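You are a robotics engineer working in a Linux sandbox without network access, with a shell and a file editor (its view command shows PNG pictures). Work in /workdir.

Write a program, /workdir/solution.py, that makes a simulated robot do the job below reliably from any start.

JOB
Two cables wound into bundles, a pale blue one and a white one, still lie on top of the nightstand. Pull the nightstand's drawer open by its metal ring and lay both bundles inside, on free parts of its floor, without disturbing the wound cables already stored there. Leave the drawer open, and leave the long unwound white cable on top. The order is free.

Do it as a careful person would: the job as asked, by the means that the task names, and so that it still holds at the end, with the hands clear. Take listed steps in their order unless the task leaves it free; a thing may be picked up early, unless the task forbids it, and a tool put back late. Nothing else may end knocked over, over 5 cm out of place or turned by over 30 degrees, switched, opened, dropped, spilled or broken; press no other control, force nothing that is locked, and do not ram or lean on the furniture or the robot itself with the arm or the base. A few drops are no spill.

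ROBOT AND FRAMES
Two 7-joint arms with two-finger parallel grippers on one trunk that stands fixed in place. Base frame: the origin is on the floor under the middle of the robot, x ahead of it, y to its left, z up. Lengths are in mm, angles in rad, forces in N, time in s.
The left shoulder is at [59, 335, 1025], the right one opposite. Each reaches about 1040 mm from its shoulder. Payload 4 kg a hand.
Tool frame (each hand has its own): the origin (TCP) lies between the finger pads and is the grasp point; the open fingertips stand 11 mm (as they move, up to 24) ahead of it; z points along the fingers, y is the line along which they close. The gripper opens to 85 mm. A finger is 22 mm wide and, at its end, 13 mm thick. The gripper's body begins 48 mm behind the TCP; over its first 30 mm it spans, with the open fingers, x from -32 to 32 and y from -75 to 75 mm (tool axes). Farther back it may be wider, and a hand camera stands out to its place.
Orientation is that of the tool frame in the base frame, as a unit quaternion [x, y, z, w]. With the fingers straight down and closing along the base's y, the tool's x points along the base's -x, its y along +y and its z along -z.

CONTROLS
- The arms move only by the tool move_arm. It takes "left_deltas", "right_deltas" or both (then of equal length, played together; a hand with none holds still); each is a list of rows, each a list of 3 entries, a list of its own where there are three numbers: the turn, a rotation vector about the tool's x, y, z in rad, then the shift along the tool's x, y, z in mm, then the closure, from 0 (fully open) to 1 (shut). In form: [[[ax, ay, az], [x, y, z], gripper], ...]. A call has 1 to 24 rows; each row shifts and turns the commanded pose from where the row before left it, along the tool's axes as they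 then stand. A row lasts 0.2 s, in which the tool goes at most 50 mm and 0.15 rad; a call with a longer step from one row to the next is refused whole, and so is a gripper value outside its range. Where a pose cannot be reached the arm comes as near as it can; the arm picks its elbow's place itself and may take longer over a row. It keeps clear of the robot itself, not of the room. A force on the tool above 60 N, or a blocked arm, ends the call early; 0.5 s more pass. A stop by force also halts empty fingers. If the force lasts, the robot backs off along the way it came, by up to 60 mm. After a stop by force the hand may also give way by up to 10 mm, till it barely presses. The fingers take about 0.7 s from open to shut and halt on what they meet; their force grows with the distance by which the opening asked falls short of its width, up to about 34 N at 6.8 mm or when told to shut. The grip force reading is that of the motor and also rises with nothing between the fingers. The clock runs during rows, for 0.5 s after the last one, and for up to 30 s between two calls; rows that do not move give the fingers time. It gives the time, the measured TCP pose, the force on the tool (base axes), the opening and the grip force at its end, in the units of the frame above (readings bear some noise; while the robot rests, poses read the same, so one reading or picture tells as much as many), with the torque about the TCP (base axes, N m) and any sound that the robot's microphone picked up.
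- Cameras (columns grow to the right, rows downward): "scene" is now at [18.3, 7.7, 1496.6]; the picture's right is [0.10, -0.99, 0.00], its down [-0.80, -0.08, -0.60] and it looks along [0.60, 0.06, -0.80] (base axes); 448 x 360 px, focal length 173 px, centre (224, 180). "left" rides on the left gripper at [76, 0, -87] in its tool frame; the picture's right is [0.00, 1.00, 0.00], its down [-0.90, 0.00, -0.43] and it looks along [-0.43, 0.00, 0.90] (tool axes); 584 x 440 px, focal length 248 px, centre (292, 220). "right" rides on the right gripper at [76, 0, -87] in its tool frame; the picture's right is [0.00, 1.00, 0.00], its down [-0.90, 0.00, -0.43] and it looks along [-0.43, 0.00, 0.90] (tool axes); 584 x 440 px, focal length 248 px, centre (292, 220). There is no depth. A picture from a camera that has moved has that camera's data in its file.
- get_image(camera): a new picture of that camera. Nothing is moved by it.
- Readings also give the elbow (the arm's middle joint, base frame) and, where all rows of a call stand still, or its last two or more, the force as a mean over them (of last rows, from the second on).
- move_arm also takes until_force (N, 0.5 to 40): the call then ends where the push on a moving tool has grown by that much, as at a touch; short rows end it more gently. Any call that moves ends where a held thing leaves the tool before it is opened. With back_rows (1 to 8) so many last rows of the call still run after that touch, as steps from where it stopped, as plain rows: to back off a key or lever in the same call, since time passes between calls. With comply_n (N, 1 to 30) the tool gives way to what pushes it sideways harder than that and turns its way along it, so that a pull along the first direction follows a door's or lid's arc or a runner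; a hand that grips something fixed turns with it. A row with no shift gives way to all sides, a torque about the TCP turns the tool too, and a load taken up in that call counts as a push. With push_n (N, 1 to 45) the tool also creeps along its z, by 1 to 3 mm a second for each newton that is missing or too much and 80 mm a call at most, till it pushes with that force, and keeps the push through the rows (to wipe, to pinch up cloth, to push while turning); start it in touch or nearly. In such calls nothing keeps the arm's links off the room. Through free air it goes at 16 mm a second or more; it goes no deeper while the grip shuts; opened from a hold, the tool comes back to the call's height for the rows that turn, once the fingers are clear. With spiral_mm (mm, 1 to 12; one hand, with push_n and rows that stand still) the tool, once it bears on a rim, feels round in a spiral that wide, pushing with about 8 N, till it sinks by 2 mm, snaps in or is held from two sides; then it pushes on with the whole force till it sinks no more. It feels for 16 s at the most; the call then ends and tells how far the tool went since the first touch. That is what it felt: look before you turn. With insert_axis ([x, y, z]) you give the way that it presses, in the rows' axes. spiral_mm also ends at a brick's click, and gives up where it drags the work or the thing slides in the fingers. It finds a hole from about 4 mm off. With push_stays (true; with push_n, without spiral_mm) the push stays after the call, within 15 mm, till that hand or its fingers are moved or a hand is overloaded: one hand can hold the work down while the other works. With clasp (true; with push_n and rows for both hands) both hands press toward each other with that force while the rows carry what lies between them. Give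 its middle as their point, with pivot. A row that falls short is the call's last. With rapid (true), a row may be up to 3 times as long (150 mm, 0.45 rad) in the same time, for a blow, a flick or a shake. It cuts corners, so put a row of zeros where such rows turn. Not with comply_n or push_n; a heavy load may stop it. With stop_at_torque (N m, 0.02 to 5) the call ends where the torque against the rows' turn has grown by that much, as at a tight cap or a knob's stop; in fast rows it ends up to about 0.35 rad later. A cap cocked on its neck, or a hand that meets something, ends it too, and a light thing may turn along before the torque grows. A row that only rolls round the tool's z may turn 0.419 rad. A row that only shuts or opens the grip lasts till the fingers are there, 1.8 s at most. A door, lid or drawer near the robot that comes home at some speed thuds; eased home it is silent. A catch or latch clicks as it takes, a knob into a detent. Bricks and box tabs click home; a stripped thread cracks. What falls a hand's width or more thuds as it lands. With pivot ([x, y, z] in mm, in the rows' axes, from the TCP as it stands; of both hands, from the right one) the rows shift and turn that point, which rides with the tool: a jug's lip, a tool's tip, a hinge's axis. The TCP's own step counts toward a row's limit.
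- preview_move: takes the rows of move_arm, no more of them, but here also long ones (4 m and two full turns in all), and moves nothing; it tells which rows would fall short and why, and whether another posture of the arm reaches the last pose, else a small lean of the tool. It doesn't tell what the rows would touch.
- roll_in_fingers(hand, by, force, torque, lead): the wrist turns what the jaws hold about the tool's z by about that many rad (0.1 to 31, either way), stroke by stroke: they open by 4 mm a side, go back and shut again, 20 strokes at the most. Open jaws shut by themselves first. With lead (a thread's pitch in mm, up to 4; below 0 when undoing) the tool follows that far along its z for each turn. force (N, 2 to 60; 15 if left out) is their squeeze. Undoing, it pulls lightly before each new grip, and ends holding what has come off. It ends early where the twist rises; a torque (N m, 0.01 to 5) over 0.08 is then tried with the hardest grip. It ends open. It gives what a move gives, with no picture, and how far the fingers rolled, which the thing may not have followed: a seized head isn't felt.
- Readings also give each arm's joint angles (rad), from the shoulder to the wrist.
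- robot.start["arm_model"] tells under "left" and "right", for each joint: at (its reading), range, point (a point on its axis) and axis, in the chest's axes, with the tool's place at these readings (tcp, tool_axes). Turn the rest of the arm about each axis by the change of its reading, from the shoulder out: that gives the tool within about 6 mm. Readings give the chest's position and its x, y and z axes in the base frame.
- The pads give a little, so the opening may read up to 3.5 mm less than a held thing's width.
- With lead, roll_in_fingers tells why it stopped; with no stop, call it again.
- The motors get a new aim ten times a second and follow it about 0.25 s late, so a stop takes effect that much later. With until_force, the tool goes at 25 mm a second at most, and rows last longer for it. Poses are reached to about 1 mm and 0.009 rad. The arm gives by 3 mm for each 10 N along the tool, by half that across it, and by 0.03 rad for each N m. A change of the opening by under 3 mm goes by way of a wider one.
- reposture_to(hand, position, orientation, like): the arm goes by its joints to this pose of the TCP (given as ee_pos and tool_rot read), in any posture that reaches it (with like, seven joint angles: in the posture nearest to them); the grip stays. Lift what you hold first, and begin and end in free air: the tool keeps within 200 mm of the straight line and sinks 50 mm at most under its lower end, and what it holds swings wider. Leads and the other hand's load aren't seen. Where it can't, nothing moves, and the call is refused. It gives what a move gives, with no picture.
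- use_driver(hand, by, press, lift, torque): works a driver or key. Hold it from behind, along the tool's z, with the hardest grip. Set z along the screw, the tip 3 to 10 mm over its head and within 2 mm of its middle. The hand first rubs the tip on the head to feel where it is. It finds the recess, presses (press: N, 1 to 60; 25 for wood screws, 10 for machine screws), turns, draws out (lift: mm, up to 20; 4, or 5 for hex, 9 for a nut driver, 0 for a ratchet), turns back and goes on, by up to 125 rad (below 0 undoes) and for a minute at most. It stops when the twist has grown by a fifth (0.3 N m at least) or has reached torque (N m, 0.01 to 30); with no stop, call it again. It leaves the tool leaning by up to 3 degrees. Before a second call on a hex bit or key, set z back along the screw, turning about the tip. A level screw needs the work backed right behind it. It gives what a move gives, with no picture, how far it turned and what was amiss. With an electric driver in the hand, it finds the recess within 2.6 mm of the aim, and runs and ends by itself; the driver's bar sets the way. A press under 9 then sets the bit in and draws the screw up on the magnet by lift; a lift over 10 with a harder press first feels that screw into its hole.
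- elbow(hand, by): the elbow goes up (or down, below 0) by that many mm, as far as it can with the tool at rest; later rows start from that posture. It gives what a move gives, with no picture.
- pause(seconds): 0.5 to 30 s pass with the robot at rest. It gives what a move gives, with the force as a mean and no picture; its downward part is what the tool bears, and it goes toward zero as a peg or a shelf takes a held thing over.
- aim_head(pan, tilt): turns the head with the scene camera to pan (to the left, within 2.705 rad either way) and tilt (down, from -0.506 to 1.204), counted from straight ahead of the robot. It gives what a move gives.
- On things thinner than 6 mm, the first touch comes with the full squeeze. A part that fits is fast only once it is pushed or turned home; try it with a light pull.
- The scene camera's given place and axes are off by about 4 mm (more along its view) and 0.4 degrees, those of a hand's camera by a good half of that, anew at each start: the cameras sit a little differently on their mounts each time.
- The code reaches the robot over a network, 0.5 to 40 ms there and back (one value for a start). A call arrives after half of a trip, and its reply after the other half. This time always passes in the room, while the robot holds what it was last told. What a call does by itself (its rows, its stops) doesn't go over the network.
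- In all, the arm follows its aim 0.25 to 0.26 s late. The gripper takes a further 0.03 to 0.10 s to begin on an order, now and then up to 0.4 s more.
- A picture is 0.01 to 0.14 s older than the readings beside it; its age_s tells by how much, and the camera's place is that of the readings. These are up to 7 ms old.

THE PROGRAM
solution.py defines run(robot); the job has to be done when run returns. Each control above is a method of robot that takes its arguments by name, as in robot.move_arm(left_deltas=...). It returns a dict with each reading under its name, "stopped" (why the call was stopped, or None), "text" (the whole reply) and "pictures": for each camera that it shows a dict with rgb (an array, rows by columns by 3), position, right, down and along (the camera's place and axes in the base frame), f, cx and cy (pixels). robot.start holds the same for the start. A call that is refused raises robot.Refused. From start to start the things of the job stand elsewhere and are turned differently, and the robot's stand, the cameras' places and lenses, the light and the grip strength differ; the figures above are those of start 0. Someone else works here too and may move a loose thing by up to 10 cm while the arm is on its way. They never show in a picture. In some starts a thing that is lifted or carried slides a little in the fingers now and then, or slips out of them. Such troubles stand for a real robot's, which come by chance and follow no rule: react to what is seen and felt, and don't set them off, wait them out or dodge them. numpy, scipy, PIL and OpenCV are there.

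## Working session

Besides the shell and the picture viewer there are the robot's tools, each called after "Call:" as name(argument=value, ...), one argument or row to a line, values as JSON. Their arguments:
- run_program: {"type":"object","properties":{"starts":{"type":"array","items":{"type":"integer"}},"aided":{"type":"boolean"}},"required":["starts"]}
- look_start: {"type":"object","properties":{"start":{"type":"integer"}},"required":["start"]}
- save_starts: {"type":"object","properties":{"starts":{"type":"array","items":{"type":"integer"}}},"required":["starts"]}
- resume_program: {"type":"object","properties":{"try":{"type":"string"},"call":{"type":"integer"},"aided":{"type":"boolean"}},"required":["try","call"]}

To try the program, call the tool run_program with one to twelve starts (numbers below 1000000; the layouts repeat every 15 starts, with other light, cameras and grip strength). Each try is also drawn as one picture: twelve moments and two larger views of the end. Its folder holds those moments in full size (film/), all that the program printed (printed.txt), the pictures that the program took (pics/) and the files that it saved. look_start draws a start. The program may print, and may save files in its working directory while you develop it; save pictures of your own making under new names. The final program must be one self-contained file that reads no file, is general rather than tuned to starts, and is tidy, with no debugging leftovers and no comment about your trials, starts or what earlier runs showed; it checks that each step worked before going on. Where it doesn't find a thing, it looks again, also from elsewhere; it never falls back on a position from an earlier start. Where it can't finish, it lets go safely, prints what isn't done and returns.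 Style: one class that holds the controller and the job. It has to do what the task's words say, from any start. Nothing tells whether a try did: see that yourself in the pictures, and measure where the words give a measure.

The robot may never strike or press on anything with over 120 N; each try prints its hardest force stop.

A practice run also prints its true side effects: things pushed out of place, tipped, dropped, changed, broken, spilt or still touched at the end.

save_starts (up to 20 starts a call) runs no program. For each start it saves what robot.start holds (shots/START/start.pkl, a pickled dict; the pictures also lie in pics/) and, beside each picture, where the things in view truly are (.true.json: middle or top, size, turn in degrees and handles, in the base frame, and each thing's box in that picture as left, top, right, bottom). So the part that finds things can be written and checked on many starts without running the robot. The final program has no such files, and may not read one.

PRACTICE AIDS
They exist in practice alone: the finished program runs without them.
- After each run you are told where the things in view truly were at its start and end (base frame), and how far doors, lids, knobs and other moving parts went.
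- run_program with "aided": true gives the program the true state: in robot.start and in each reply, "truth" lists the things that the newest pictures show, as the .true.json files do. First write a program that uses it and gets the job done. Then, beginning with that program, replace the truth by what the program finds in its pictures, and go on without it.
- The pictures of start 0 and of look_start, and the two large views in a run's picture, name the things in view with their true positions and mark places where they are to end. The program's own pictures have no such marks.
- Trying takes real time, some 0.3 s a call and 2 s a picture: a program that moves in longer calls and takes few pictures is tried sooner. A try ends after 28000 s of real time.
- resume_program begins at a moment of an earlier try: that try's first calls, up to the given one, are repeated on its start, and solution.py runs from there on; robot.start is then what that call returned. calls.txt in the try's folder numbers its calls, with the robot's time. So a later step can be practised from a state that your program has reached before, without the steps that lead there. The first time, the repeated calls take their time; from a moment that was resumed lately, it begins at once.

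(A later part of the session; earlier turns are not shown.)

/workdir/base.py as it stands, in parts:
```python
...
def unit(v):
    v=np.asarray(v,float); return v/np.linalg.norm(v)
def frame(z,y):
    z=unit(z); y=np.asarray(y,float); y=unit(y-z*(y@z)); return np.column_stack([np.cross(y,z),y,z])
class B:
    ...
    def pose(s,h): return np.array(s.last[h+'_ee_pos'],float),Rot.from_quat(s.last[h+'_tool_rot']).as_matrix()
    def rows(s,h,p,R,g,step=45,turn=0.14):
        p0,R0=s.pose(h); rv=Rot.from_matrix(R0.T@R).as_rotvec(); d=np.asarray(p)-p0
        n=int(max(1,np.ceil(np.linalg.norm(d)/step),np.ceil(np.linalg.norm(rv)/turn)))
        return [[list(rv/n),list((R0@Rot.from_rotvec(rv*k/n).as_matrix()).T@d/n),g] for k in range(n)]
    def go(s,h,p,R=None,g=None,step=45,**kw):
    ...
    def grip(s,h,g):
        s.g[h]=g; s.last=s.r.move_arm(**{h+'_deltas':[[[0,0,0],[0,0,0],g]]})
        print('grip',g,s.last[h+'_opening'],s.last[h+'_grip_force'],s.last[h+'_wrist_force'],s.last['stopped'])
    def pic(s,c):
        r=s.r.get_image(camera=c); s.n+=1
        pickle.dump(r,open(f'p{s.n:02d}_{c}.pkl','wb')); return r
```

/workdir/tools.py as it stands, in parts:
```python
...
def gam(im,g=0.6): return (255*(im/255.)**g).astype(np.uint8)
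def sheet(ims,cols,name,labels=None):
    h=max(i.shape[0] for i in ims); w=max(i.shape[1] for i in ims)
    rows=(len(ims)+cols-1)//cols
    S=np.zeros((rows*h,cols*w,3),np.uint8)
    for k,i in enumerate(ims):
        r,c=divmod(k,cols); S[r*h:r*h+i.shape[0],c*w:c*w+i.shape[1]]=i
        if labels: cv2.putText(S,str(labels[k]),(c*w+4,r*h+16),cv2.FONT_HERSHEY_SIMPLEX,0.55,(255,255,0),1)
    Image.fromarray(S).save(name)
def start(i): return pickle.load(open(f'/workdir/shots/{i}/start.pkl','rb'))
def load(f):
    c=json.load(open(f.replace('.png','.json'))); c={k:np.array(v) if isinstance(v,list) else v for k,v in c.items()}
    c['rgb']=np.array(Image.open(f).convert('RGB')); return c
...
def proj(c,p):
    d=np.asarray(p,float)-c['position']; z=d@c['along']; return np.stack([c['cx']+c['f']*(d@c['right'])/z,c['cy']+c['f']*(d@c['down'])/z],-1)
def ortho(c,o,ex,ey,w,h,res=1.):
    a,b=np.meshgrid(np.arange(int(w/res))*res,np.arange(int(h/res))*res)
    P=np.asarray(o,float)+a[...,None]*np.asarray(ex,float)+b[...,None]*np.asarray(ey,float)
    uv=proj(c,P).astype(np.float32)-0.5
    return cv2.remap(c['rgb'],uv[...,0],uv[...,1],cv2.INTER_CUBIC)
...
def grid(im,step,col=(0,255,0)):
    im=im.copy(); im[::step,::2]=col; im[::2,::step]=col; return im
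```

```bash
cd /workdir; grep -v "^{" runs/004_start2/printed.txt | cut -c1-220; echo; grep -v "^{" runs/004_start9/printed.txt | grep -v "^left\|^right\|^chest\|^head" | cut -c1-220; python3 -c "
from tools import *
import glob
fs=sorted(glob.glob('runs/004_start2/pics/*.png'))[3:]
fs=[fs[i] for i in (1,2,3,7,9,10,11,12,13)]
sheet([gam(np.array(Image.open(f).convert('RGB')),0.7) for f in fs],3,'v/a.png',[f[-12:] for f in fs])
"
```

```text
go left [559.   0. 651.] -> [5.590e+02 2.000e-01 6.518e+02] rot err 0.006 F [0.6, -0.1, 0.5] open 64.3 q [1.293, 1.285, 0.731, 1.798, 0.536, -0.194, 1.436] None []
go left [658.2   0.  442.6] -> [ 6.605e+02 -1.000e-01  4.429e+02] rot err 0.006 F [-0.9, -0.7, 0.3] open 64.3 q [1.028, 1.777, 0.681, 1.14, 0.499, -0.075, 1.372] None []
go left [690.2   0.  442.6] -> [ 6.891e+02 -6.000e-01  4.402e+02] rot err 0.007 F [-0.7, -0.9, -0.1] open 64.3 q [0.934, 1.775, 0.613, 1.018, 0.565, 0.009, 1.417] None []
go left [713.2   0.  442.6] -> [ 7.003e+02 -4.000e-01  4.432e+02] rot err 0.006 F [-1.1, 0.5, 1.3] open 64.3 q [0.897, 1.768, 0.581, 0.979, 0.588, 0.044, 1.438] stopped in row 6 (left hand): the force on the tool changed
t: 6.4
left_ee_pos: [700.3, -0.4, 443.2]
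left_tool_rot: [0.001, 0.945, 0.003, 0.326]
left_wrist_force: [-1.1, 0.5, 1.3]
left_moment: [-0.04, 0.02, -0.03]
left_opening: 64.3
left_grip_force: 0.3
left_joint angles: [0.897, 1.768, 0.581, 0.979, 0.588, 0.044, 1.438]
left_elbow: [321.2, 14.4, 939.0]
right_ee_pos: [519.6, -159.4, 801.8]
right_tool_rot: [0.001, 1.0, 0.0, 0.0]
right_wrist_force: [-0.8, -0.9, 0.0]
right_moment: [0.0, 0.02, 0.0]
right_opening: 85.3
right_grip_force: 0.1
right_joint angles: [0.035, 0.791, -0.518, 1.663, 0.501, 0.822, 2.368]
right_elbow: [354.9, -328.2, 1321.9]
left joints allow a turn about the tool's z of: [2.269, -6.283]
chest position: [-0.0, 0.0, 1024.8]
chest axes: [[1.0, 0.0, 0.0], [0.0, 1.0, 0.0], [0.0, 0.0, 1.0]]
head pan, tilt: [-0.182, 0.894]
stopped in row 6 (left hand): the force on the tool changed by as much as was asked; the commanded pose now lies on the row's line, as far along as the tool got
go left [ 6.963e+02 -4.000e-01  4.432e+02] -> [6.964e+02 2.000e-01 4.436e+02] rot err 0.003 F [-0.1, 0.3, -0.7] open 64.3 q [0.911, 1.768, 0.597, 1.005, 0.578, 0.016, 1.424] None []
grip 1 46.4 31.7 [-0.3, 1.2, -0.1] None
go left [ 6.883e+02 -4.000e-01  4.453e+02] -> [6.894e+02 4.000e-01 4.449e+02] rot err 0.006 F [4.7, -1.1, 0.4] open 46.4 q [0.935, 1.765, 0.618, 1.038, 0.564, -0.007, 1.407] None []
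go left [ 6.824e+02 -4.000e-01  4.512e+02] -> [6.831e+02 3.000e-01 4.503e+02] rot err 0.005 F [3.7, -0.7, -2.7] open 46.4 q [0.956, 1.751, 0.625, 1.073, 0.559, -0.016, 1.401] None []
go left [ 6.804e+02 -4.000e-01  4.578e+02] -> [6.802e+02 5.000e-01 4.568e+02] rot err 0.004 F [3.7, 0.8, -3.6] open 46.4 q [0.965, 1.735, 0.63, 1.105, 0.562, -0.033, 1.401] None []
go left [ 6.604e+02 -4.000e-01  4.578e+02] -> [6.609e+02 5.000e-01 4.580e+02] rot err 0.002 F [4.1, -0.5, -4.1] open 46.4 q [1.028, 1.738, 0.672, 1.178, 0.525, -0.08, 1.37] None []
[('nightstand drawer', 19.1), ('nightstand drawer ring', 84.8)]
go left [ 5.804e+02 -4.000e-01  4.578e+02] -> [5.801e+02 5.000e-01 4.594e+02] rot err 0.004 F [5.5, 2.2, -2.6] open 46.4 q [1.269, 1.768, 0.757, 1.422, 0.38, -0.209, 1.285] None []
[('nightstand drawer', 100.0), ('nightstand drawer ring', 89.7)]
go left [ 4.804e+02 -4.000e-01  4.578e+02] -> [4.810e+02 2.000e-01 4.591e+02] rot err 0.012 F [4.9, 2.6, 1.0] open 46.4 q [1.534, 1.798, 0.749, 1.623, 0.246, -0.251, 1.208] None []
[('nightstand drawer', 198.9), ('nightstand drawer ring', 88.8)]
go left [ 4.004e+02 -4.000e-01  4.578e+02] -> [4.012e+02 3.000e-01 4.589e+02] rot err 0.006 F [3.2, 4.3, 5.1] open 46.4 q [1.148, 1.602, 0.007, 1.723, -0.963, -0.749, 2.899] None []
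[('nightstand drawer', 278.3), ('nightstand drawer ring', 85.9)]
grip 0.25 64.1 0.0 [0.2, -0.6, -0.7] None
go left [ 3.634e+02 -4.000e-01  5.051e+02] -> [398.3  -0.  461.8] rot err 0.013 F [-0.5, 0.3, -1.0] open 64.1 q [1.143, 1.592, 0.003, 1.742, -0.934, -0.75, 2.88] None []
go left [459.   0. 701.] -> [459.    2.1 698.9] rot err 0.007 F [-0.2, -0.6, -0.2] open 85.2 q [0.84, 0.958, 0.255, 1.613, -0.367, 0.62, 2.747] None []
go left [579.   0. 651.] -> [ 5.804e+02 -5.000e-01  6.515e+02] rot err 0.007 F [-0.1, -0.4, 0.2] open 85.2 q [0.637, 1.25, 0.236, 1.021, -0.33, 0.988, 2.791] None []
go left [579. 100. 601.] -> [578.9  99.1 602.1] rot err 0.003 F [0.1, 1.3, -0.2] open 85.2 q [0.44, 1.255, 0.091, 1.211, -0.183, 0.778, 2.869] None []

go right [509. -49. 651.] -> [511.9 -49.  648.4] rot err 0.005 F [0.2, -0.5, 0.2] open 64.3 q [1.356, 1.304, 0.754, 2.026, 0.281, -0.391, 1.651] None []
go right [608.2 -49.  442.6] -> [605.  -50.3 444. ] rot err 0.003 F [0.1, -0.4, -0.3] open 64.3 q [1.147, 1.789, 0.724, 1.429, 0.188, -0.295, 1.571] None []
go right [640.2 -49.  442.6] -> [638.3 -48.3 440.6] rot err 0.005 F [0.0, -0.1, -0.1] open 64.3 q [1.063, 1.787, 0.714, 1.319, 0.244, -0.23, 1.578] None []
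go right [663.2 -49.  442.6] -> [650.1 -49.4 443.5] rot err 0.005 F [-0.7, 0.7, 0.5] open 64.3 q [1.031, 1.777, 0.707, 1.292, 0.271, -0.216, 1.585] stopped in row 6 (right hand): the force on the tool changed by as much 
t: 8.8
stopped in row 6 (right hand): the force on the tool changed by as much as was asked; the commanded pose now lies on the row's line, as far along as the tool got
go right [646.1 -49.4 443.5] -> [646.6 -48.9 443.5] rot err 0.004 F [-0.4, 0.7, 0.6] open 64.3 q [1.042, 1.78, 0.712, 1.307, 0.265, -0.232, 1.585] None []
grip 1 46.2 23.9 [0.6, -2.2, -0.2] None
go right [638.1 -49.4 445.6] -> [638.3 -49.5 445.7] rot err 0.003 F [2.3, -0.4, -3.0] open 46.2 q [1.061, 1.775, 0.716, 1.339, 0.253, -0.25, 1.578] None []
go right [632.2 -49.4 451.5] -> [632.4 -49.4 451.8] rot err 0.002 F [1.8, -0.1, -2.8] open 46.2 q [1.079, 1.763, 0.717, 1.372, 0.25, -0.262, 1.576] None []
go right [630.2 -49.4 458.1] -> [630.3 -49.6 458.8] rot err 0.002 F [2.0, -1.7, -1.8] open 46.2 q [1.086, 1.747, 0.717, 1.398, 0.253, -0.274, 1.576] None []
go right [610.2 -49.4 458.1] -> [611.9 -49.6 459.5] rot err 0.008 F [4.3, -0.7, -1.1] open 46.2 q [1.14, 1.758, 0.731, 1.454, 0.215, -0.307, 1.562] None []
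[('nightstand drawer', 18.3), ('nightstand drawer ring', 89.4)]
go right [530.2 -49.4 458.1] -> [530.7 -49.5 459.5] rot err 0.009 F [5.5, -1.4, 2.0] open 46.2 q [1.349, 1.789, 0.726, 1.649, 0.087, -0.387, 1.511] None []
[('nightstand drawer', 98.9), ('nightstand drawer ring', 88.5)]
go right [430.2 -49.4 458.1] -> [429.3 -49.6 458.6] rot err 0.009 F [4.6, -0.6, 3.6] open 46.2 q [1.564, 1.78, 0.609, 1.817, -0.175, -0.417, 1.62] None []
[('nightstand drawer', 200.4), ('nightstand drawer ring', 84.2)]
go right [350.2 -49.4 458.1] -> [406.6 -49.6 457.8] rot err 0.010 F [2.9, -1.3, 1.2] open 46.2 q [1.208, 1.634, 0.162, 1.838, -0.74, -0.709, 2.569] None []
[('nightstand drawer', 222.8), ('nightstand drawer ring', 81.5)]
grip 0.25 64.1 0.0 [0.2, -0.1, 0.7] None
go right [313.2 -49.4 505.4] -> [404.7 -49.5 459.9] rot err 0.010 F [0.6, -0.5, 0.7] open 64.1 q [1.215, 1.628, 0.162, 1.845, -0.744, -0.709, 2.566] None []
go right [409. -49. 701.] -> [407.8 -48.  701.9] rot err 0.004 F [-0.1, 0.5, 0.0] open 85.1 q [0.71, 0.862, 0.049, 1.859, -0.096, 0.426, 2.553] None []
go right [529. -49. 651.] -> [527.6 -48.5 652. ] rot err 0.007 F [0.9, -0.4, -0.6] open 85.1 q [0.511, 1.119, 0.002, 1.361, -0.08, 0.747, 2.697] None []
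go right [529.  51. 601.] -> [532.6  48.8 600. ] rot err 0.004 F [0.0, 0.4, 1.0] open 85.1 q [0.656, 1.318, 0.03, 1.035, -0.112, 0.873, 2.569] None []
```

View /workdir/v/a.png

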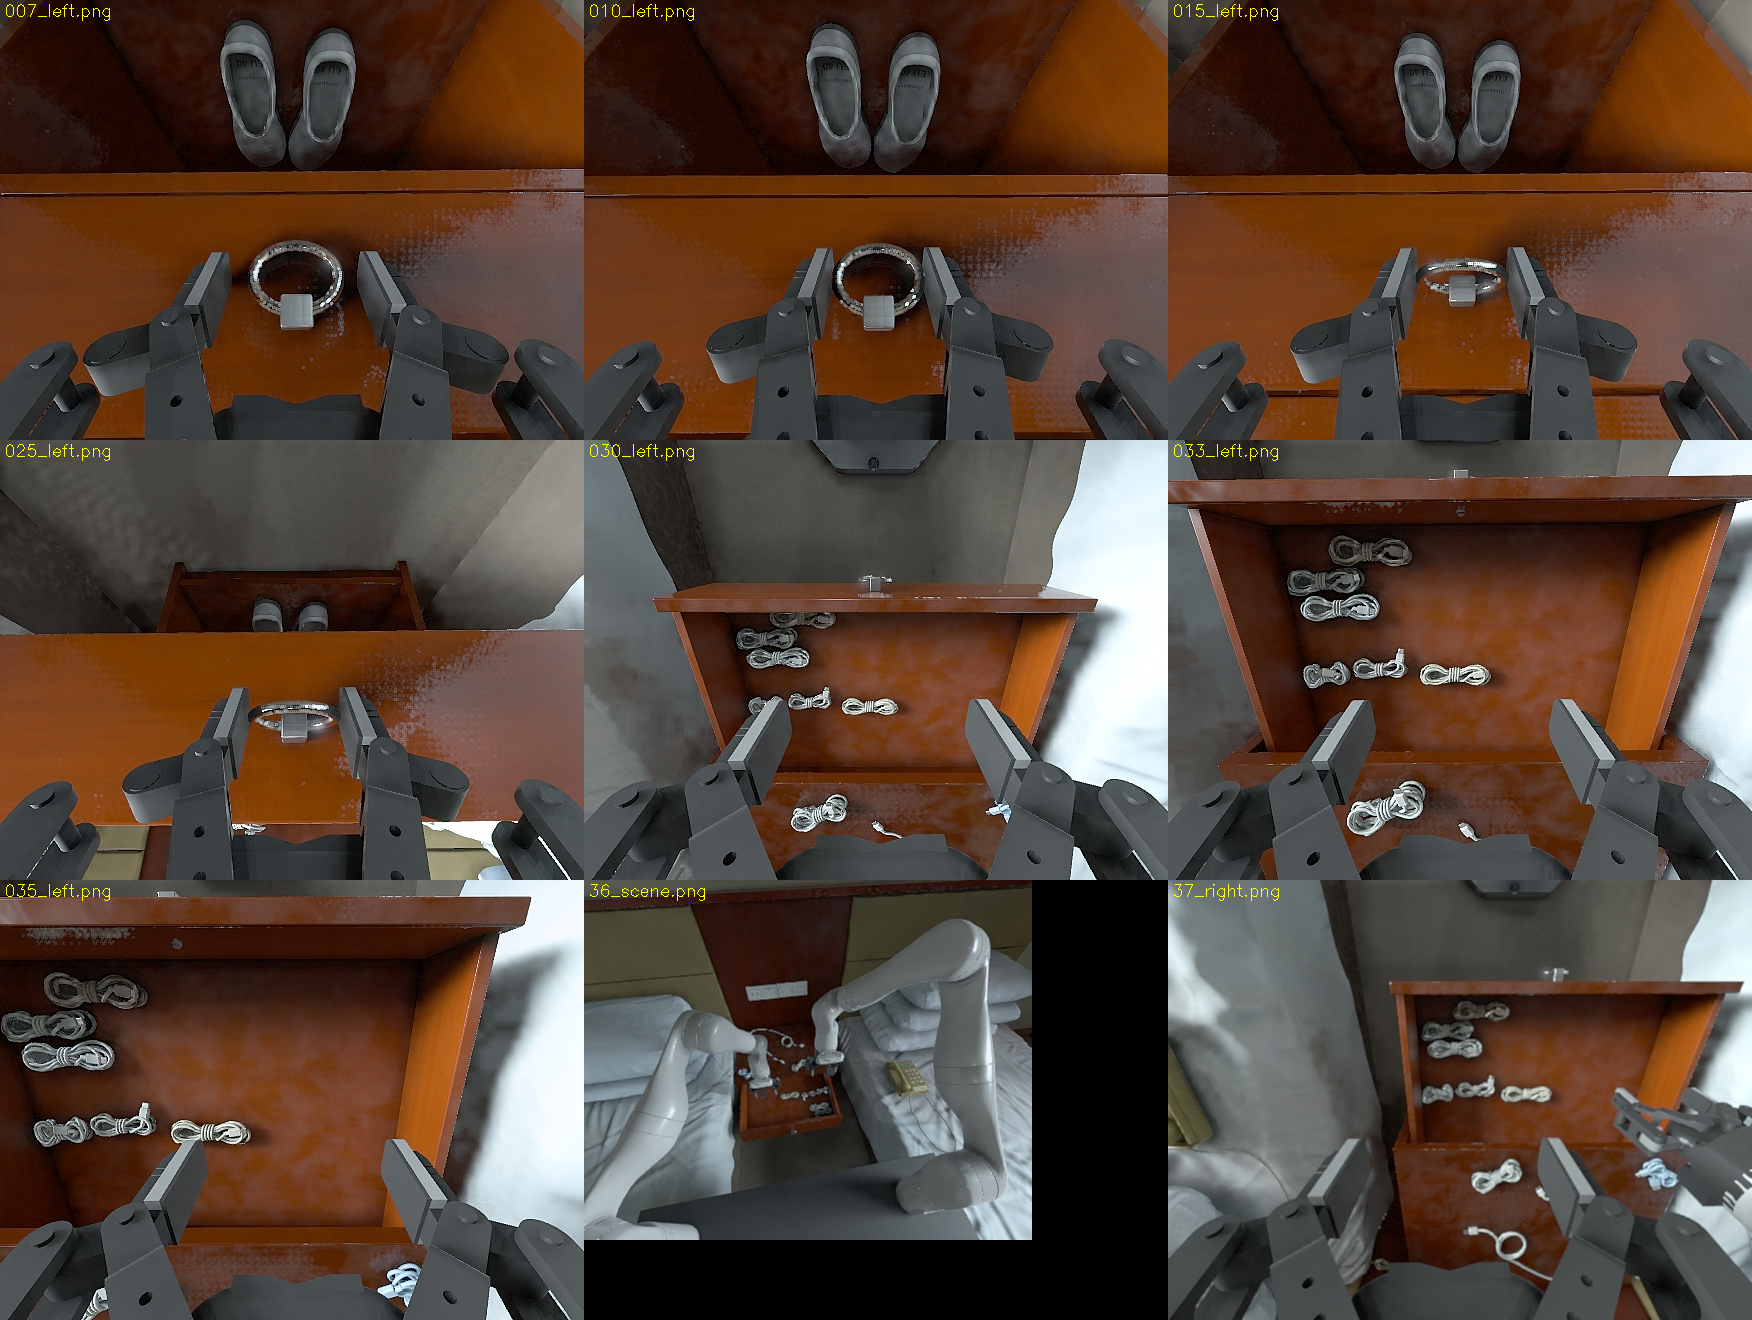

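```bash
cd /workdir; cat > main.py <<'E'
import time
def run(robot):
    b=B(robot); T={t['name']:t for t in robot.start['truth']}
    d=T['nightstand drawer']; out=unit(d['axis']); H=np.array(d['handles'][0]); fw=-out; lf=np.cross([0,0,1],fw); up=np.array([0,0,1.])
    def prev(h,poses):
        p0,R0=b.pose(h); rows=[]
        for p,R in poses:
            rows.append([list(Rot.from_matrix(R0.T@R).as_rotvec()),list(R0.T@(p-p0)),0]); p0,R0=p,R
        t=time.time()
        try: r=robot.preview_move(**{h+'_deltas':rows})
        except robot.Refused as e: print('refused',e); return
        print(time.time()-t,{k:v for k,v in r.items() if k not in('truth',)})
    def tl(a,s=1): a=np.radians(a); return frame(-up*np.cos(a)+fw*np.sin(a),lf*s)
    for h in ('left','right'):
        prev(h,[(H-fw*150+up*200,tl(38)),(H-fw*12-up*8,tl(38)),(H-fw*310+up*7,tl(38))])
        prev(h,[(H-fw*150+up*200,tl(38)),(H-fw*12-up*8,tl(38)),(H-fw*310+up*7,tl(15))])
    prev('left',[(H+fw*500+up*200,tl(0))])
    # look at the left hand
    b.go('left',[500,150,800],frame(-up,lf))
    b.go('right',[480,-130,880],frame([0,.9,-.43],[-1,0,0])); b.pic('right')
    for a in (-1.57,-3.14):
        b.go('left',[500,150,800],b.pose('left')[1]@Rot.from_rotvec([0,0,-1.57]).as_matrix()); b.pic('right')
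        if a>-2:
            b.grip('left',.5); b.pic('right'); b.grip('left',0)
    b.go('right',[480,-300,850],frame(-up,lf))
    b.go('left',H+fw*60+up*300+lf*30,tl(25,-1)); b.pic('left')
    for t in robot.start['truth']:
        if t['name']=='wound cable':
            c=np.array(t['centre']); R=tl(25,-1)
            b.go('left',c-R[:,2]*70,R); b.pic('left')
E
cat base.py main.py > solution.py
```

```text
(no output)
```

Call:
run_program(
  starts=[9],
  aided=true,
)

```text
start 9: the program ran to its end; ended at 22 s after 22 calls; force stops 0; side effects: none; picture: runs/005_start9/film.png
truly, at the start (base frame, mm): nightstand drawer middle [850.0, -49.0, 419.0], slid to 0.0 (shut 0.0, open 300.0); wound cable middle [729.0, 65.0, 529.0], turned -112.0 degrees; wound cable middle [724.0, -151.0, 534.0], turned -69.0 degrees; handset middle [514.0, -627.0, 606.0], turned -90.0 degrees; nightstand drawer ring middle [658.0, -49.0, 435.0], turned to 0.0 degrees (shut 0.0, open 100.0)
truly, at the end (base frame, mm): nightstand drawer middle [850.0, -49.0, 419.0], slid to 0.0 (shut 0.0, open 300.0); wound cable middle [729.0, 65.0, 529.0], turned -112.0 degrees; wound cable middle [724.0, -151.0, 534.0], turned -69.0 degrees; small plug middle [768.0, -46.0, 523.0], turned 123.0 degrees; nightstand drawer ring middle [658.0, -49.0, 435.0], turned to 0.0 degrees (shut 0.0, open 100.0); wide plug middle [883.0, -182.0, 524.0], turned -171.0 degrees; charging cable middle [950.0, -20.0, 523.0]; telephone line middle [819.0, -529.0, 544.0]; handset middle [514.0, -627.0, 606.0], turned -90.0 degrees; night light switch middle [1091.0, -137.0, 789.0], turned to -4.5 degrees (shut -4.0, open 4.0); telephone line bundle middle [1053.0, -387.0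, 495.0], turned -107.0 degrees; window bed lamp switch middle [1091.0, -117.0, 789.0], turned to -4.5 degrees (shut -4.0, open 4.0); wall bed lamp switch middle [1091.0, -97.0, 789.0], turned to -4.5 degrees (shut -4.0, open 4.0)
truly, parts that move: nightstand drawer slides from 0 (shut) to 300 (open) mm: 0 at the start, 0 to 0 on the way, 0 at the end; nightstand drawer ring turns from 0 (shut) to 100 (open) degrees: 0 at the start, 0 to 0 on the way, 0 at the end; hall light switch turns from -4 (shut) to 4 (open) degrees: 4.5 at the start, 4.5 to 4.5 on the way, 4.5 at the end; room light switch turns from -4 (shut) to 4 (open) degrees: 4.5 at the start, 4.5 to 4.5 on the way, 4.5 at the end; please clean switch turns from -4 (shut) to 4 (open) degrees: -4.5 at the start, -4.5 to -4.5 on the way, -4.5 at the end; wall bed lamp switch turns from -4 (shut) to 4 (open) degrees: -4.5 at the start, -4.5 to -4.5 on the way, -4.5 at the end; do not disturb switch turns from -4 (shut) to 4 (open) degrees: -4.5 at the start, -4.5 to -4.5 on the way, -4.5 at the end; window bed lamp switch turns from -4 (shut) to 4 (open) degrees: -4.5 at the start, -4.5 to -4.5 on the way, -4.5 at the end
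es)", 'pictures': {}}
0.23197412490844727 {'stopped': None, 'text': 'every row is in reach', 'every row is in reach': '', 'pictures': {}}
0.5396339893341064 {'stopped': None, 'text': "right hand would fall short: row 3 (row 3: the arm would meet the robot's body; short by 62.0 mm and 0.0 rad; no clear posture reaches the last pose from here; it does with the tool turned by [0.0, 0.262, 0.0] rad about the base axes)", 'right hand would fall short': "row 3 (row 3: the arm would meet the robot's body; short by 62.0 mm and 0.0 rad; no clear posture reaches the last pose from here; it does with the tool turned by [0.0, 0.262, 0.0] rad about the base axes)", 'pictures': {}}
0.2383882999420166 {'stopped': None, 'text': 'every row is in reach', 'every row is in reach': '', 'pictures': {}}
0.4072859287261963 {'stopped': None, 'text': 'left hand would fall short: row 1 (row 1: joint 4 at its end (1 is at the shoulder); short by 436.0 mm and 0.0 rad; no clear posture reaches the last pose from here)', 'left hand would fall short': 'row 1 (row 1: joint 4 at its end (1 is at the shoulder); short by 436.0 mm and 0.0 rad; no clear posture reaches the last pose from here)', 'pictures': {}}
go left [500 150 800] -> [500.6 150.2 799.2] rot err 0.004 F [-0.6, -0.5, -1.1] open 85.4 q [0.038, 0.784, -0.557, 1.716, 0.548, 0.805, 2.286] None []
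go right [ 480 -130  880] -> [ 479.2 -166.8  851.1] rot err 0.509 F [0.5, 0.1, -0.4] open 85.2 q [-0.873, 1.864, -1.939, 2.1, 1.513, 1.183, 3.061] None []
go left [500 150 800] -> [499.6 149.1 801.5] rot err 0.007 F [0.6, 0.8, 0.3] open 85.4 q [0.307, 0.7, -0.124, 1.731, 0.12, 0.716, 1.073] None []
grip 0.5 42.5 0.0 [0.1, -0.1, -0.3] None
grip 0 85.0 0.1 [0.8, -0.1, -0.2] None
go left [500 150 800] -> [499.5 150.6 799.2] rot err 0.004 F [0.0, -0.8, -0.6] open 85.0 q [0.569, 0.705, 0.284, 1.744, -0.281, 0.731, -0.141] None []
go right [ 480 -300  850] -> [ 479.7 -299.7  851.5] rot err 0.006 F [-0.3, -0.6, -0.2] open 85.2 q [-0.674, 1.311, -1.702, 1.852, 1.285, 1.621, 1.936] None []
go left [719. -19. 751.] -> [717.6 -19.3 752.9] rot err 0.004 F [0.0, 0.3, 0.2] open 85.0 q [0.78, 1.131, 0.45, 1.093, -0.25, 0.613, -0.471] None []
go left [699.4  65.  592.4] -> [701.9  62.8 591.5] rot err 0.002 F [-0.6, 0.2, 0.0] open 85.0 q [0.637, 1.318, 0.307, 1.271, -0.269, 0.206, -0.36] None []
go left [ 694.4 -151.   597.4] -> [ 695.1 -150.4  596.5] rot err 0.004 F [-0.2, -0.1, 0.4] open 85.0 q [0.88, 1.585, 0.564, 0.513, -0.295, 0.791, -0.785] None []
```

```bash
cd /workdir; python3 -c "
from tools import *
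import glob
fs=sorted(glob.glob('runs/005_start9/pics/*.png'))[3:]
print(fs)
sheet([gam(np.array(Image.open(f).convert('RGB')),0.7) for f in fs],3,'v/a.png',[f[-13:] for f in fs])
"
```

```text
['runs/005_start9/pics/008_right.png', 'runs/005_start9/pics/011_right.png', 'runs/005_start9/pics/013_right.png', 'runs/005_start9/pics/017_right.png', 'runs/005_start9/pics/021_left.png', 'runs/005_start9/pics/023_left.png', 'runs/005_start9/pics/025_left.png']
```

View /workdir/v/a.png

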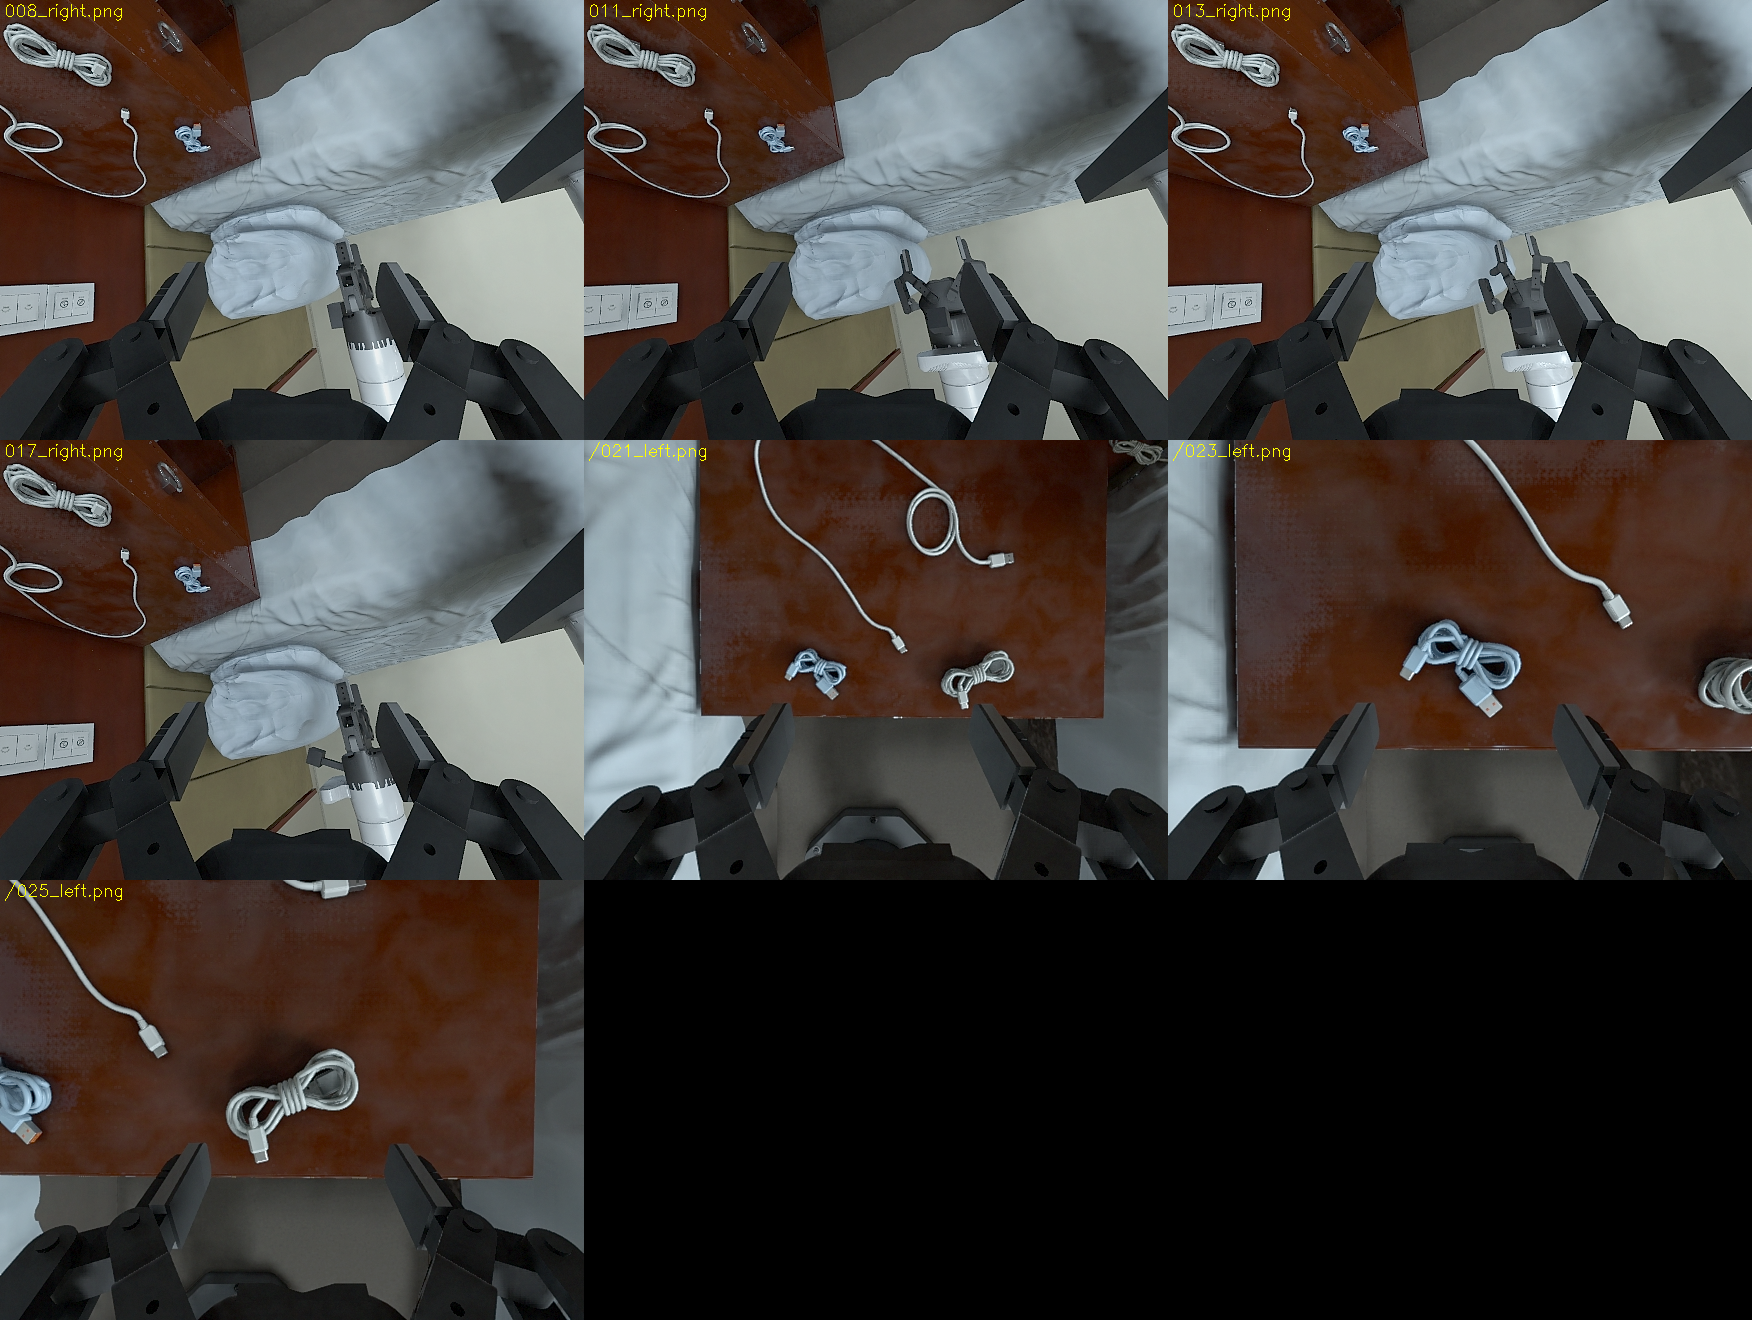

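```bash
cd /workdir; python3 -c "
from tools import *
R='runs/005_start9/pics/'
a,b,c,d,e,f,g=[load(R+n+'.png') for n in ('017_right','011_right','013_right','008_right','021_left','023_left','025_left')]
ims=[grid(gam(ortho(x,(350,150,1050),(1,0,0),(0,0,-1),300,300,.6)),83) for x in (a,b,c)]
ims+=[grid(gam(ortho(f,(729+62,65+62,533),(0,-1,0),(-1,0,0),125,125,.25)),40),grid(gam(ortho(g,(724+62,-151+62,537),(0,-1,0),(-1,0,0),125,125,.25)),40)]
sheet(ims,3,'v/a.png')
"
```

```text
(no output)
```

View /workdir/v/a.png

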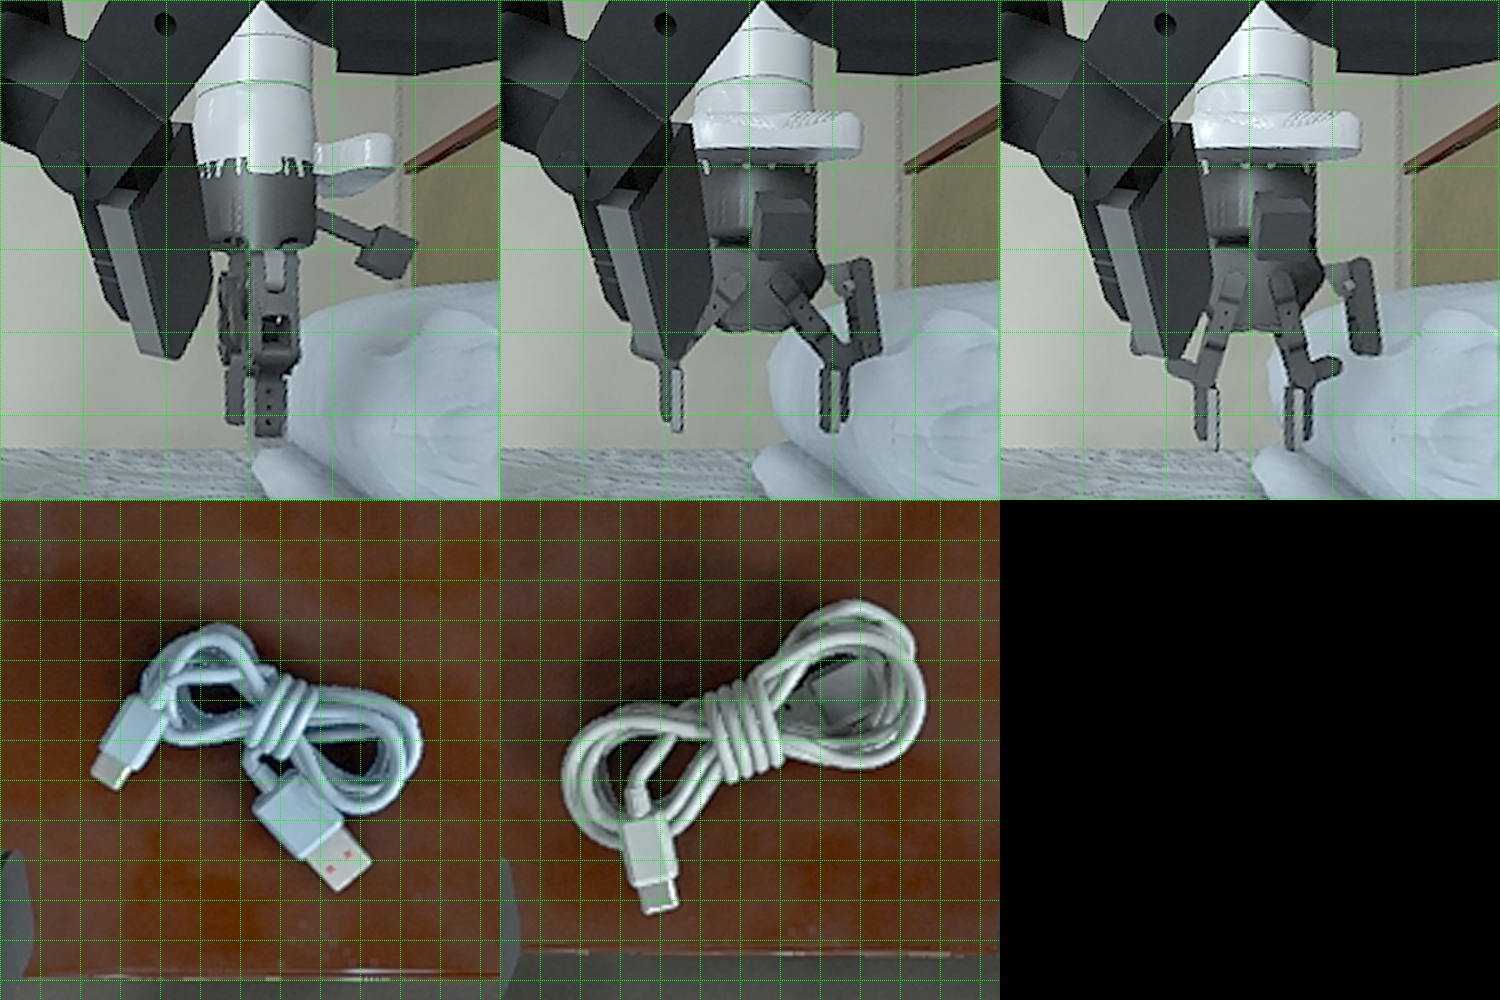

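Call:
save_starts(
  starts=[15,16,17,18,19,20,21,22,23,24,25,26,27,28,29,30,31,32,33,34],
)

```text
shots/15: start.pkl, pics/000_scene.true.json, pics/000_right.true.json, pics/000_left.true.json
shots/16: start.pkl, pics/000_scene.true.json, pics/000_right.true.json, pics/000_left.true.json
shots/17: start.pkl, pics/000_scene.true.json, pics/000_right.true.json, pics/000_left.true.json
shots/18: start.pkl, pics/000_scene.true.json, pics/000_right.true.json, pics/000_left.true.json
shots/19: start.pkl, pics/000_scene.true.json, pics/000_right.true.json, pics/000_left.true.json
shots/20: start.pkl, pics/000_scene.true.json, pics/000_right.true.json, pics/000_left.true.json
shots/21: start.pkl, pics/000_scene.true.json, pics/000_right.true.json, pics/000_left.true.json
shots/22: start.pkl, pics/000_scene.true.json, pics/000_right.true.json, pics/000_left.true.json
shots/23: start.pkl, pics/000_scene.true.json, pics/000_right.true.json, pics/000_left.true.json
shots/24: start.pkl, pics/000_scene.true.json, pics/000_right.true.json, pics/000_left.true.json
shots/25: start.pkl, pics/000_scene.true.json, pics/000_right.true.json, pics/000_left.true.json
shots/26: start.pkl, pics/000_scene.true.json, pics/000_right.true.json, pics/000_left.true.json
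shots/27: start.pkl, pics/000_scene.true.json, pics/000_right.true.json, pics/000_left.true.json
shots/28: start.pkl, pics/000_scene.true.json, pics/000_right.true.json, pics/000_left.true.json
shots/29: start.pkl, pics/000_scene.true.json, pics/000_right.true.json, pics/000_left.true.json
shots/30: start.pkl, pics/000_scene.true.json, pics/000_right.true.json, pics/000_left.true.json
shots/31: start.pkl, pics/000_scene.true.json, pics/000_right.true.json, pics/000_left.true.json
shots/32: start.pkl, pics/000_scene.true.json, pics/000_right.true.json, pics/000_left.true.json
shots/33: start.pkl, pics/000_scene.true.json, pics/000_right.true.json, pics/000_left.true.json
shots/34: start.pkl, pics/000_scene.true.json, pics/000_right.true.json, pics/000_left.true.json
```

Call:
save_starts(
  starts=[35,36,37,38,39,40,41,42,43,44,45,46,47,48,49,50,51,52,53,59],
)

```text
shots/35: start.pkl, pics/000_scene.true.json, pics/000_right.true.json, pics/000_left.true.json
shots/36: start.pkl, pics/000_scene.true.json, pics/000_right.true.json, pics/000_left.true.json
shots/37: start.pkl, pics/000_scene.true.json, pics/000_right.true.json, pics/000_left.true.json
shots/38: start.pkl, pics/000_scene.true.json, pics/000_right.true.json, pics/000_left.true.json
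shots/39: start.pkl, pics/000_scene.true.json, pics/000_right.true.json, pics/000_left.true.json
shots/40: start.pkl, pics/000_scene.true.json, pics/000_right.true.json, pics/000_left.true.json
shots/41: start.pkl, pics/000_scene.true.json, pics/000_right.true.json, pics/000_left.true.json
shots/42: start.pkl, pics/000_scene.true.json, pics/000_right.true.json, pics/000_left.true.json
shots/43: start.pkl, pics/000_scene.true.json, pics/000_right.true.json, pics/000_left.true.json
shots/44: start.pkl, pics/000_scene.true.json, pics/000_right.true.json, pics/000_left.true.json
shots/45: start.pkl, pics/000_scene.true.json, pics/000_right.true.json, pics/000_left.true.json
shots/46: start.pkl, pics/000_scene.true.json, pics/000_right.true.json, pics/000_left.true.json
shots/47: start.pkl, pics/000_scene.true.json, pics/000_right.true.json, pics/000_left.true.json
shots/48: start.pkl, pics/000_scene.true.json, pics/000_right.true.json, pics/000_left.true.json
shots/49: start.pkl, pics/000_scene.true.json, pics/000_right.true.json, pics/000_left.true.json
shots/50: start.pkl, pics/000_scene.true.json, pics/000_right.true.json, pics/000_left.true.json
shots/51: start.pkl, pics/000_scene.true.json, pics/000_right.true.json, pics/000_left.true.json
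shots/52: start.pkl, pics/000_scene.true.json, pics/000_right.true.json, pics/000_left.true.json
shots/53: start.pkl, pics/000_scene.true.json, pics/000_right.true.json, pics/000_left.true.json
shots/59: start.pkl, pics/000_scene.true.json, pics/000_right.true.json, pics/000_left.true.json
```

```bash
cd /workdir; python3 -c "
from tools import *
import os
ids=sorted(int(i) for i in os.listdir('shots'))
for i in (0,15,30,45,14,29,44,59,4,19):
    s=start(i); d=json.load(open(f'shots/{i}/pics/000_scene.true.json'))['things']
    print(i,s['left_ee_pos'],s['head pan, tilt'],[(t['centre'],t.get('yaw')) for t in d[:3]],s['pictures']['scene']['f'],s['pictures']['left']['f'],s['pictures']['left']['rgb'].shape,s['pictures']['scene']['position'])
ims=[]
for i in ids:
    s=start(i); c=s['pictures']['scene']
    d=json.load(open(f'shots/{i}/pics/000_scene.true.json'))['things'][0]
    u,v=proj(c,d['centre']).astype(int)
    ims.append(cv2.resize(c['rgb'][max(v-70,0):v+60,u-70:u+70],None,fx=1.3,fy=1.3))
sheet(ims,10,'v/a.png',ids)
"
```

```text
0 [551.6, 224.5, 804.8] [0.103, 0.929] [([950.0, 50.0, 419.0], None), ([833.0, 158.0, 529.0], -129.0), ([853.0, -48.0, 534.0], 176.0)] 172.9 248.5 (440, 584, 3) [  18.3    7.7 1496.6]
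15 [498.9, 290.1, 777.2] [0.347, 0.953] [([950.0, 51.0, 419.0], None), ([833.0, 158.0, 529.0], -129.0), ([853.0, -48.0, 534.0], 176.0)] 198.3 248.5 (440, 584, 3) [  12.8   24.8 1494.9]
30 [464.0, 283.2, 725.0] [-0.265, 1.11] [([950.0, 50.0, 419.0], None), ([833.0, 158.0, 529.0], -129.0), ([853.0, -48.0, 534.0], 176.0)] 183.9 248.5 (440, 584, 3) [   4.7  -16.5 1484.1]
45 [488.9, 237.2, 742.5] [-0.192, 1.075] [([950.0, 51.0, 419.0], None), ([833.0, 158.0, 529.0], -129.0), ([853.0, -48.0, 534.0], 176.0)] 193.2 248.5 (440, 584, 3) [   8.1  -12.6 1486.5]
14 [431.0, 457.1, 738.5] [0.576, 0.991] [([671.0, 602.0, 419.0], None), ([500.0, 578.0, 529.0], -160.0), ([673.0, 508.0, 534.0], -148.0)] 224.0 248.5 (440, 584, 3) [   3.4   38.6 1492.2]
29 [536.2, 557.2, 830.1] [0.538, 0.908] [([671.0, 602.0, 419.0], None), ([500.0, 578.0, 529.0], -160.0), ([673.0, 508.0, 534.0], -148.0)] 207.1 248.5 (440, 584, 3) [   9.1   38.9 1498.3]
44 [382.0, 500.5, 794.7] [0.545, 0.965] [([671.0, 602.0, 419.0], None), ([500.0, 578.0, 529.0], -160.0), ([673.0, 508.0, 534.0], -148.0)] 212.5 248.5 (440, 584, 3) [   5.9   37.5 1494. ]
59 [491.3, 573.9, 803.9] [0.63, 0.85] [([671.0, 601.0, 419.0], None), ([500.0, 577.0, 529.0], -160.0), ([673.0, 508.0, 534.0], -148.0)] 172.6 248.5 (440, 584, 3) [   7.8   46.5 1502.7]
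4 [538.0, 231.8, 813.8] [-0.11, 0.792] [([900.0, 0.0, 419.0], None), ([772.0, 77.0, 529.0], -156.0), ([834.0, -105.0, 534.0], -68.0)] 167.5 248.5 (440, 584, 3) [  25.3   -9.  1507.3]
19 [491.9, 231.1, 822.4] [-0.309, 0.841] [([900.0, 0.0, 419.0], None), ([772.0, 77.0, 529.0], -156.0), ([834.0, -105.0, 534.0], -68.0)] 175.5 248.5 (440, 584, 3) [  19.7  -24.3 1503.5]
```

View /workdir/v/a.png

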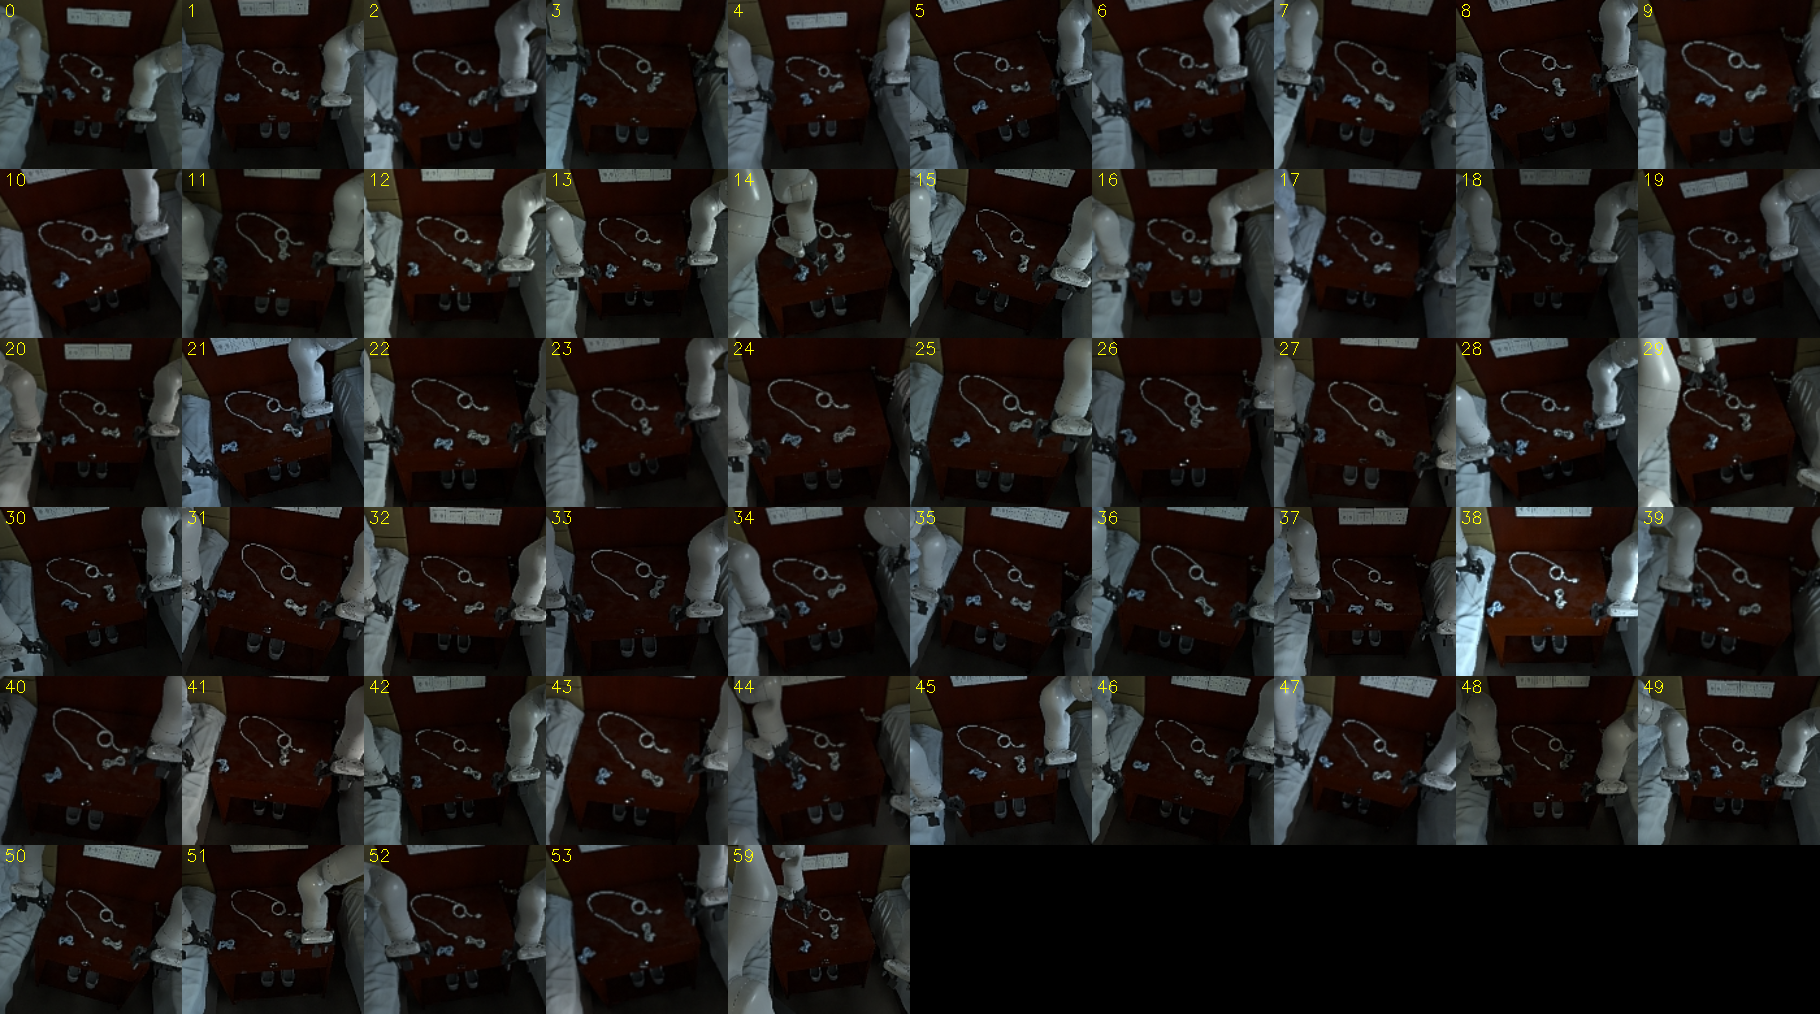

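```bash
cd /workdir; python3 -c "
from tools import *
def red(im):
    f=cv2.GaussianBlur(im.astype(np.float32),(0,0),.7); return (f[...,0]-f[...,1])/(f[...,0]+f[...,1]+4)
def col(x): return cv2.applyColorMap(np.clip((x+.1)/.8*255,0,255).astype(np.uint8),cv2.COLORMAP_TURBO)[...,::-1]
ims=[col(red(start(i)['pictures'][c]['rgb'])) for i,c in ((0,'scene'),(44,'scene'),(21,'scene'),(3,'left'),(1,'right'),(14,'left'))]
ims+=[col(red(load(f)['rgb'])) for f in ('runs/005_start9/pics/021_left.png','runs/003_start2/pics/011_left.png','runs/004_start2/pics/033_left.png')]
bar=col(np.tile(np.linspace(-.1,.7,400),(20,1))); ims[0][-20:,:400]=bar; ims[0][-20:,:400:50]=0
sheet(ims,3,'v/a.png')
"
```

```text
(no output)
```

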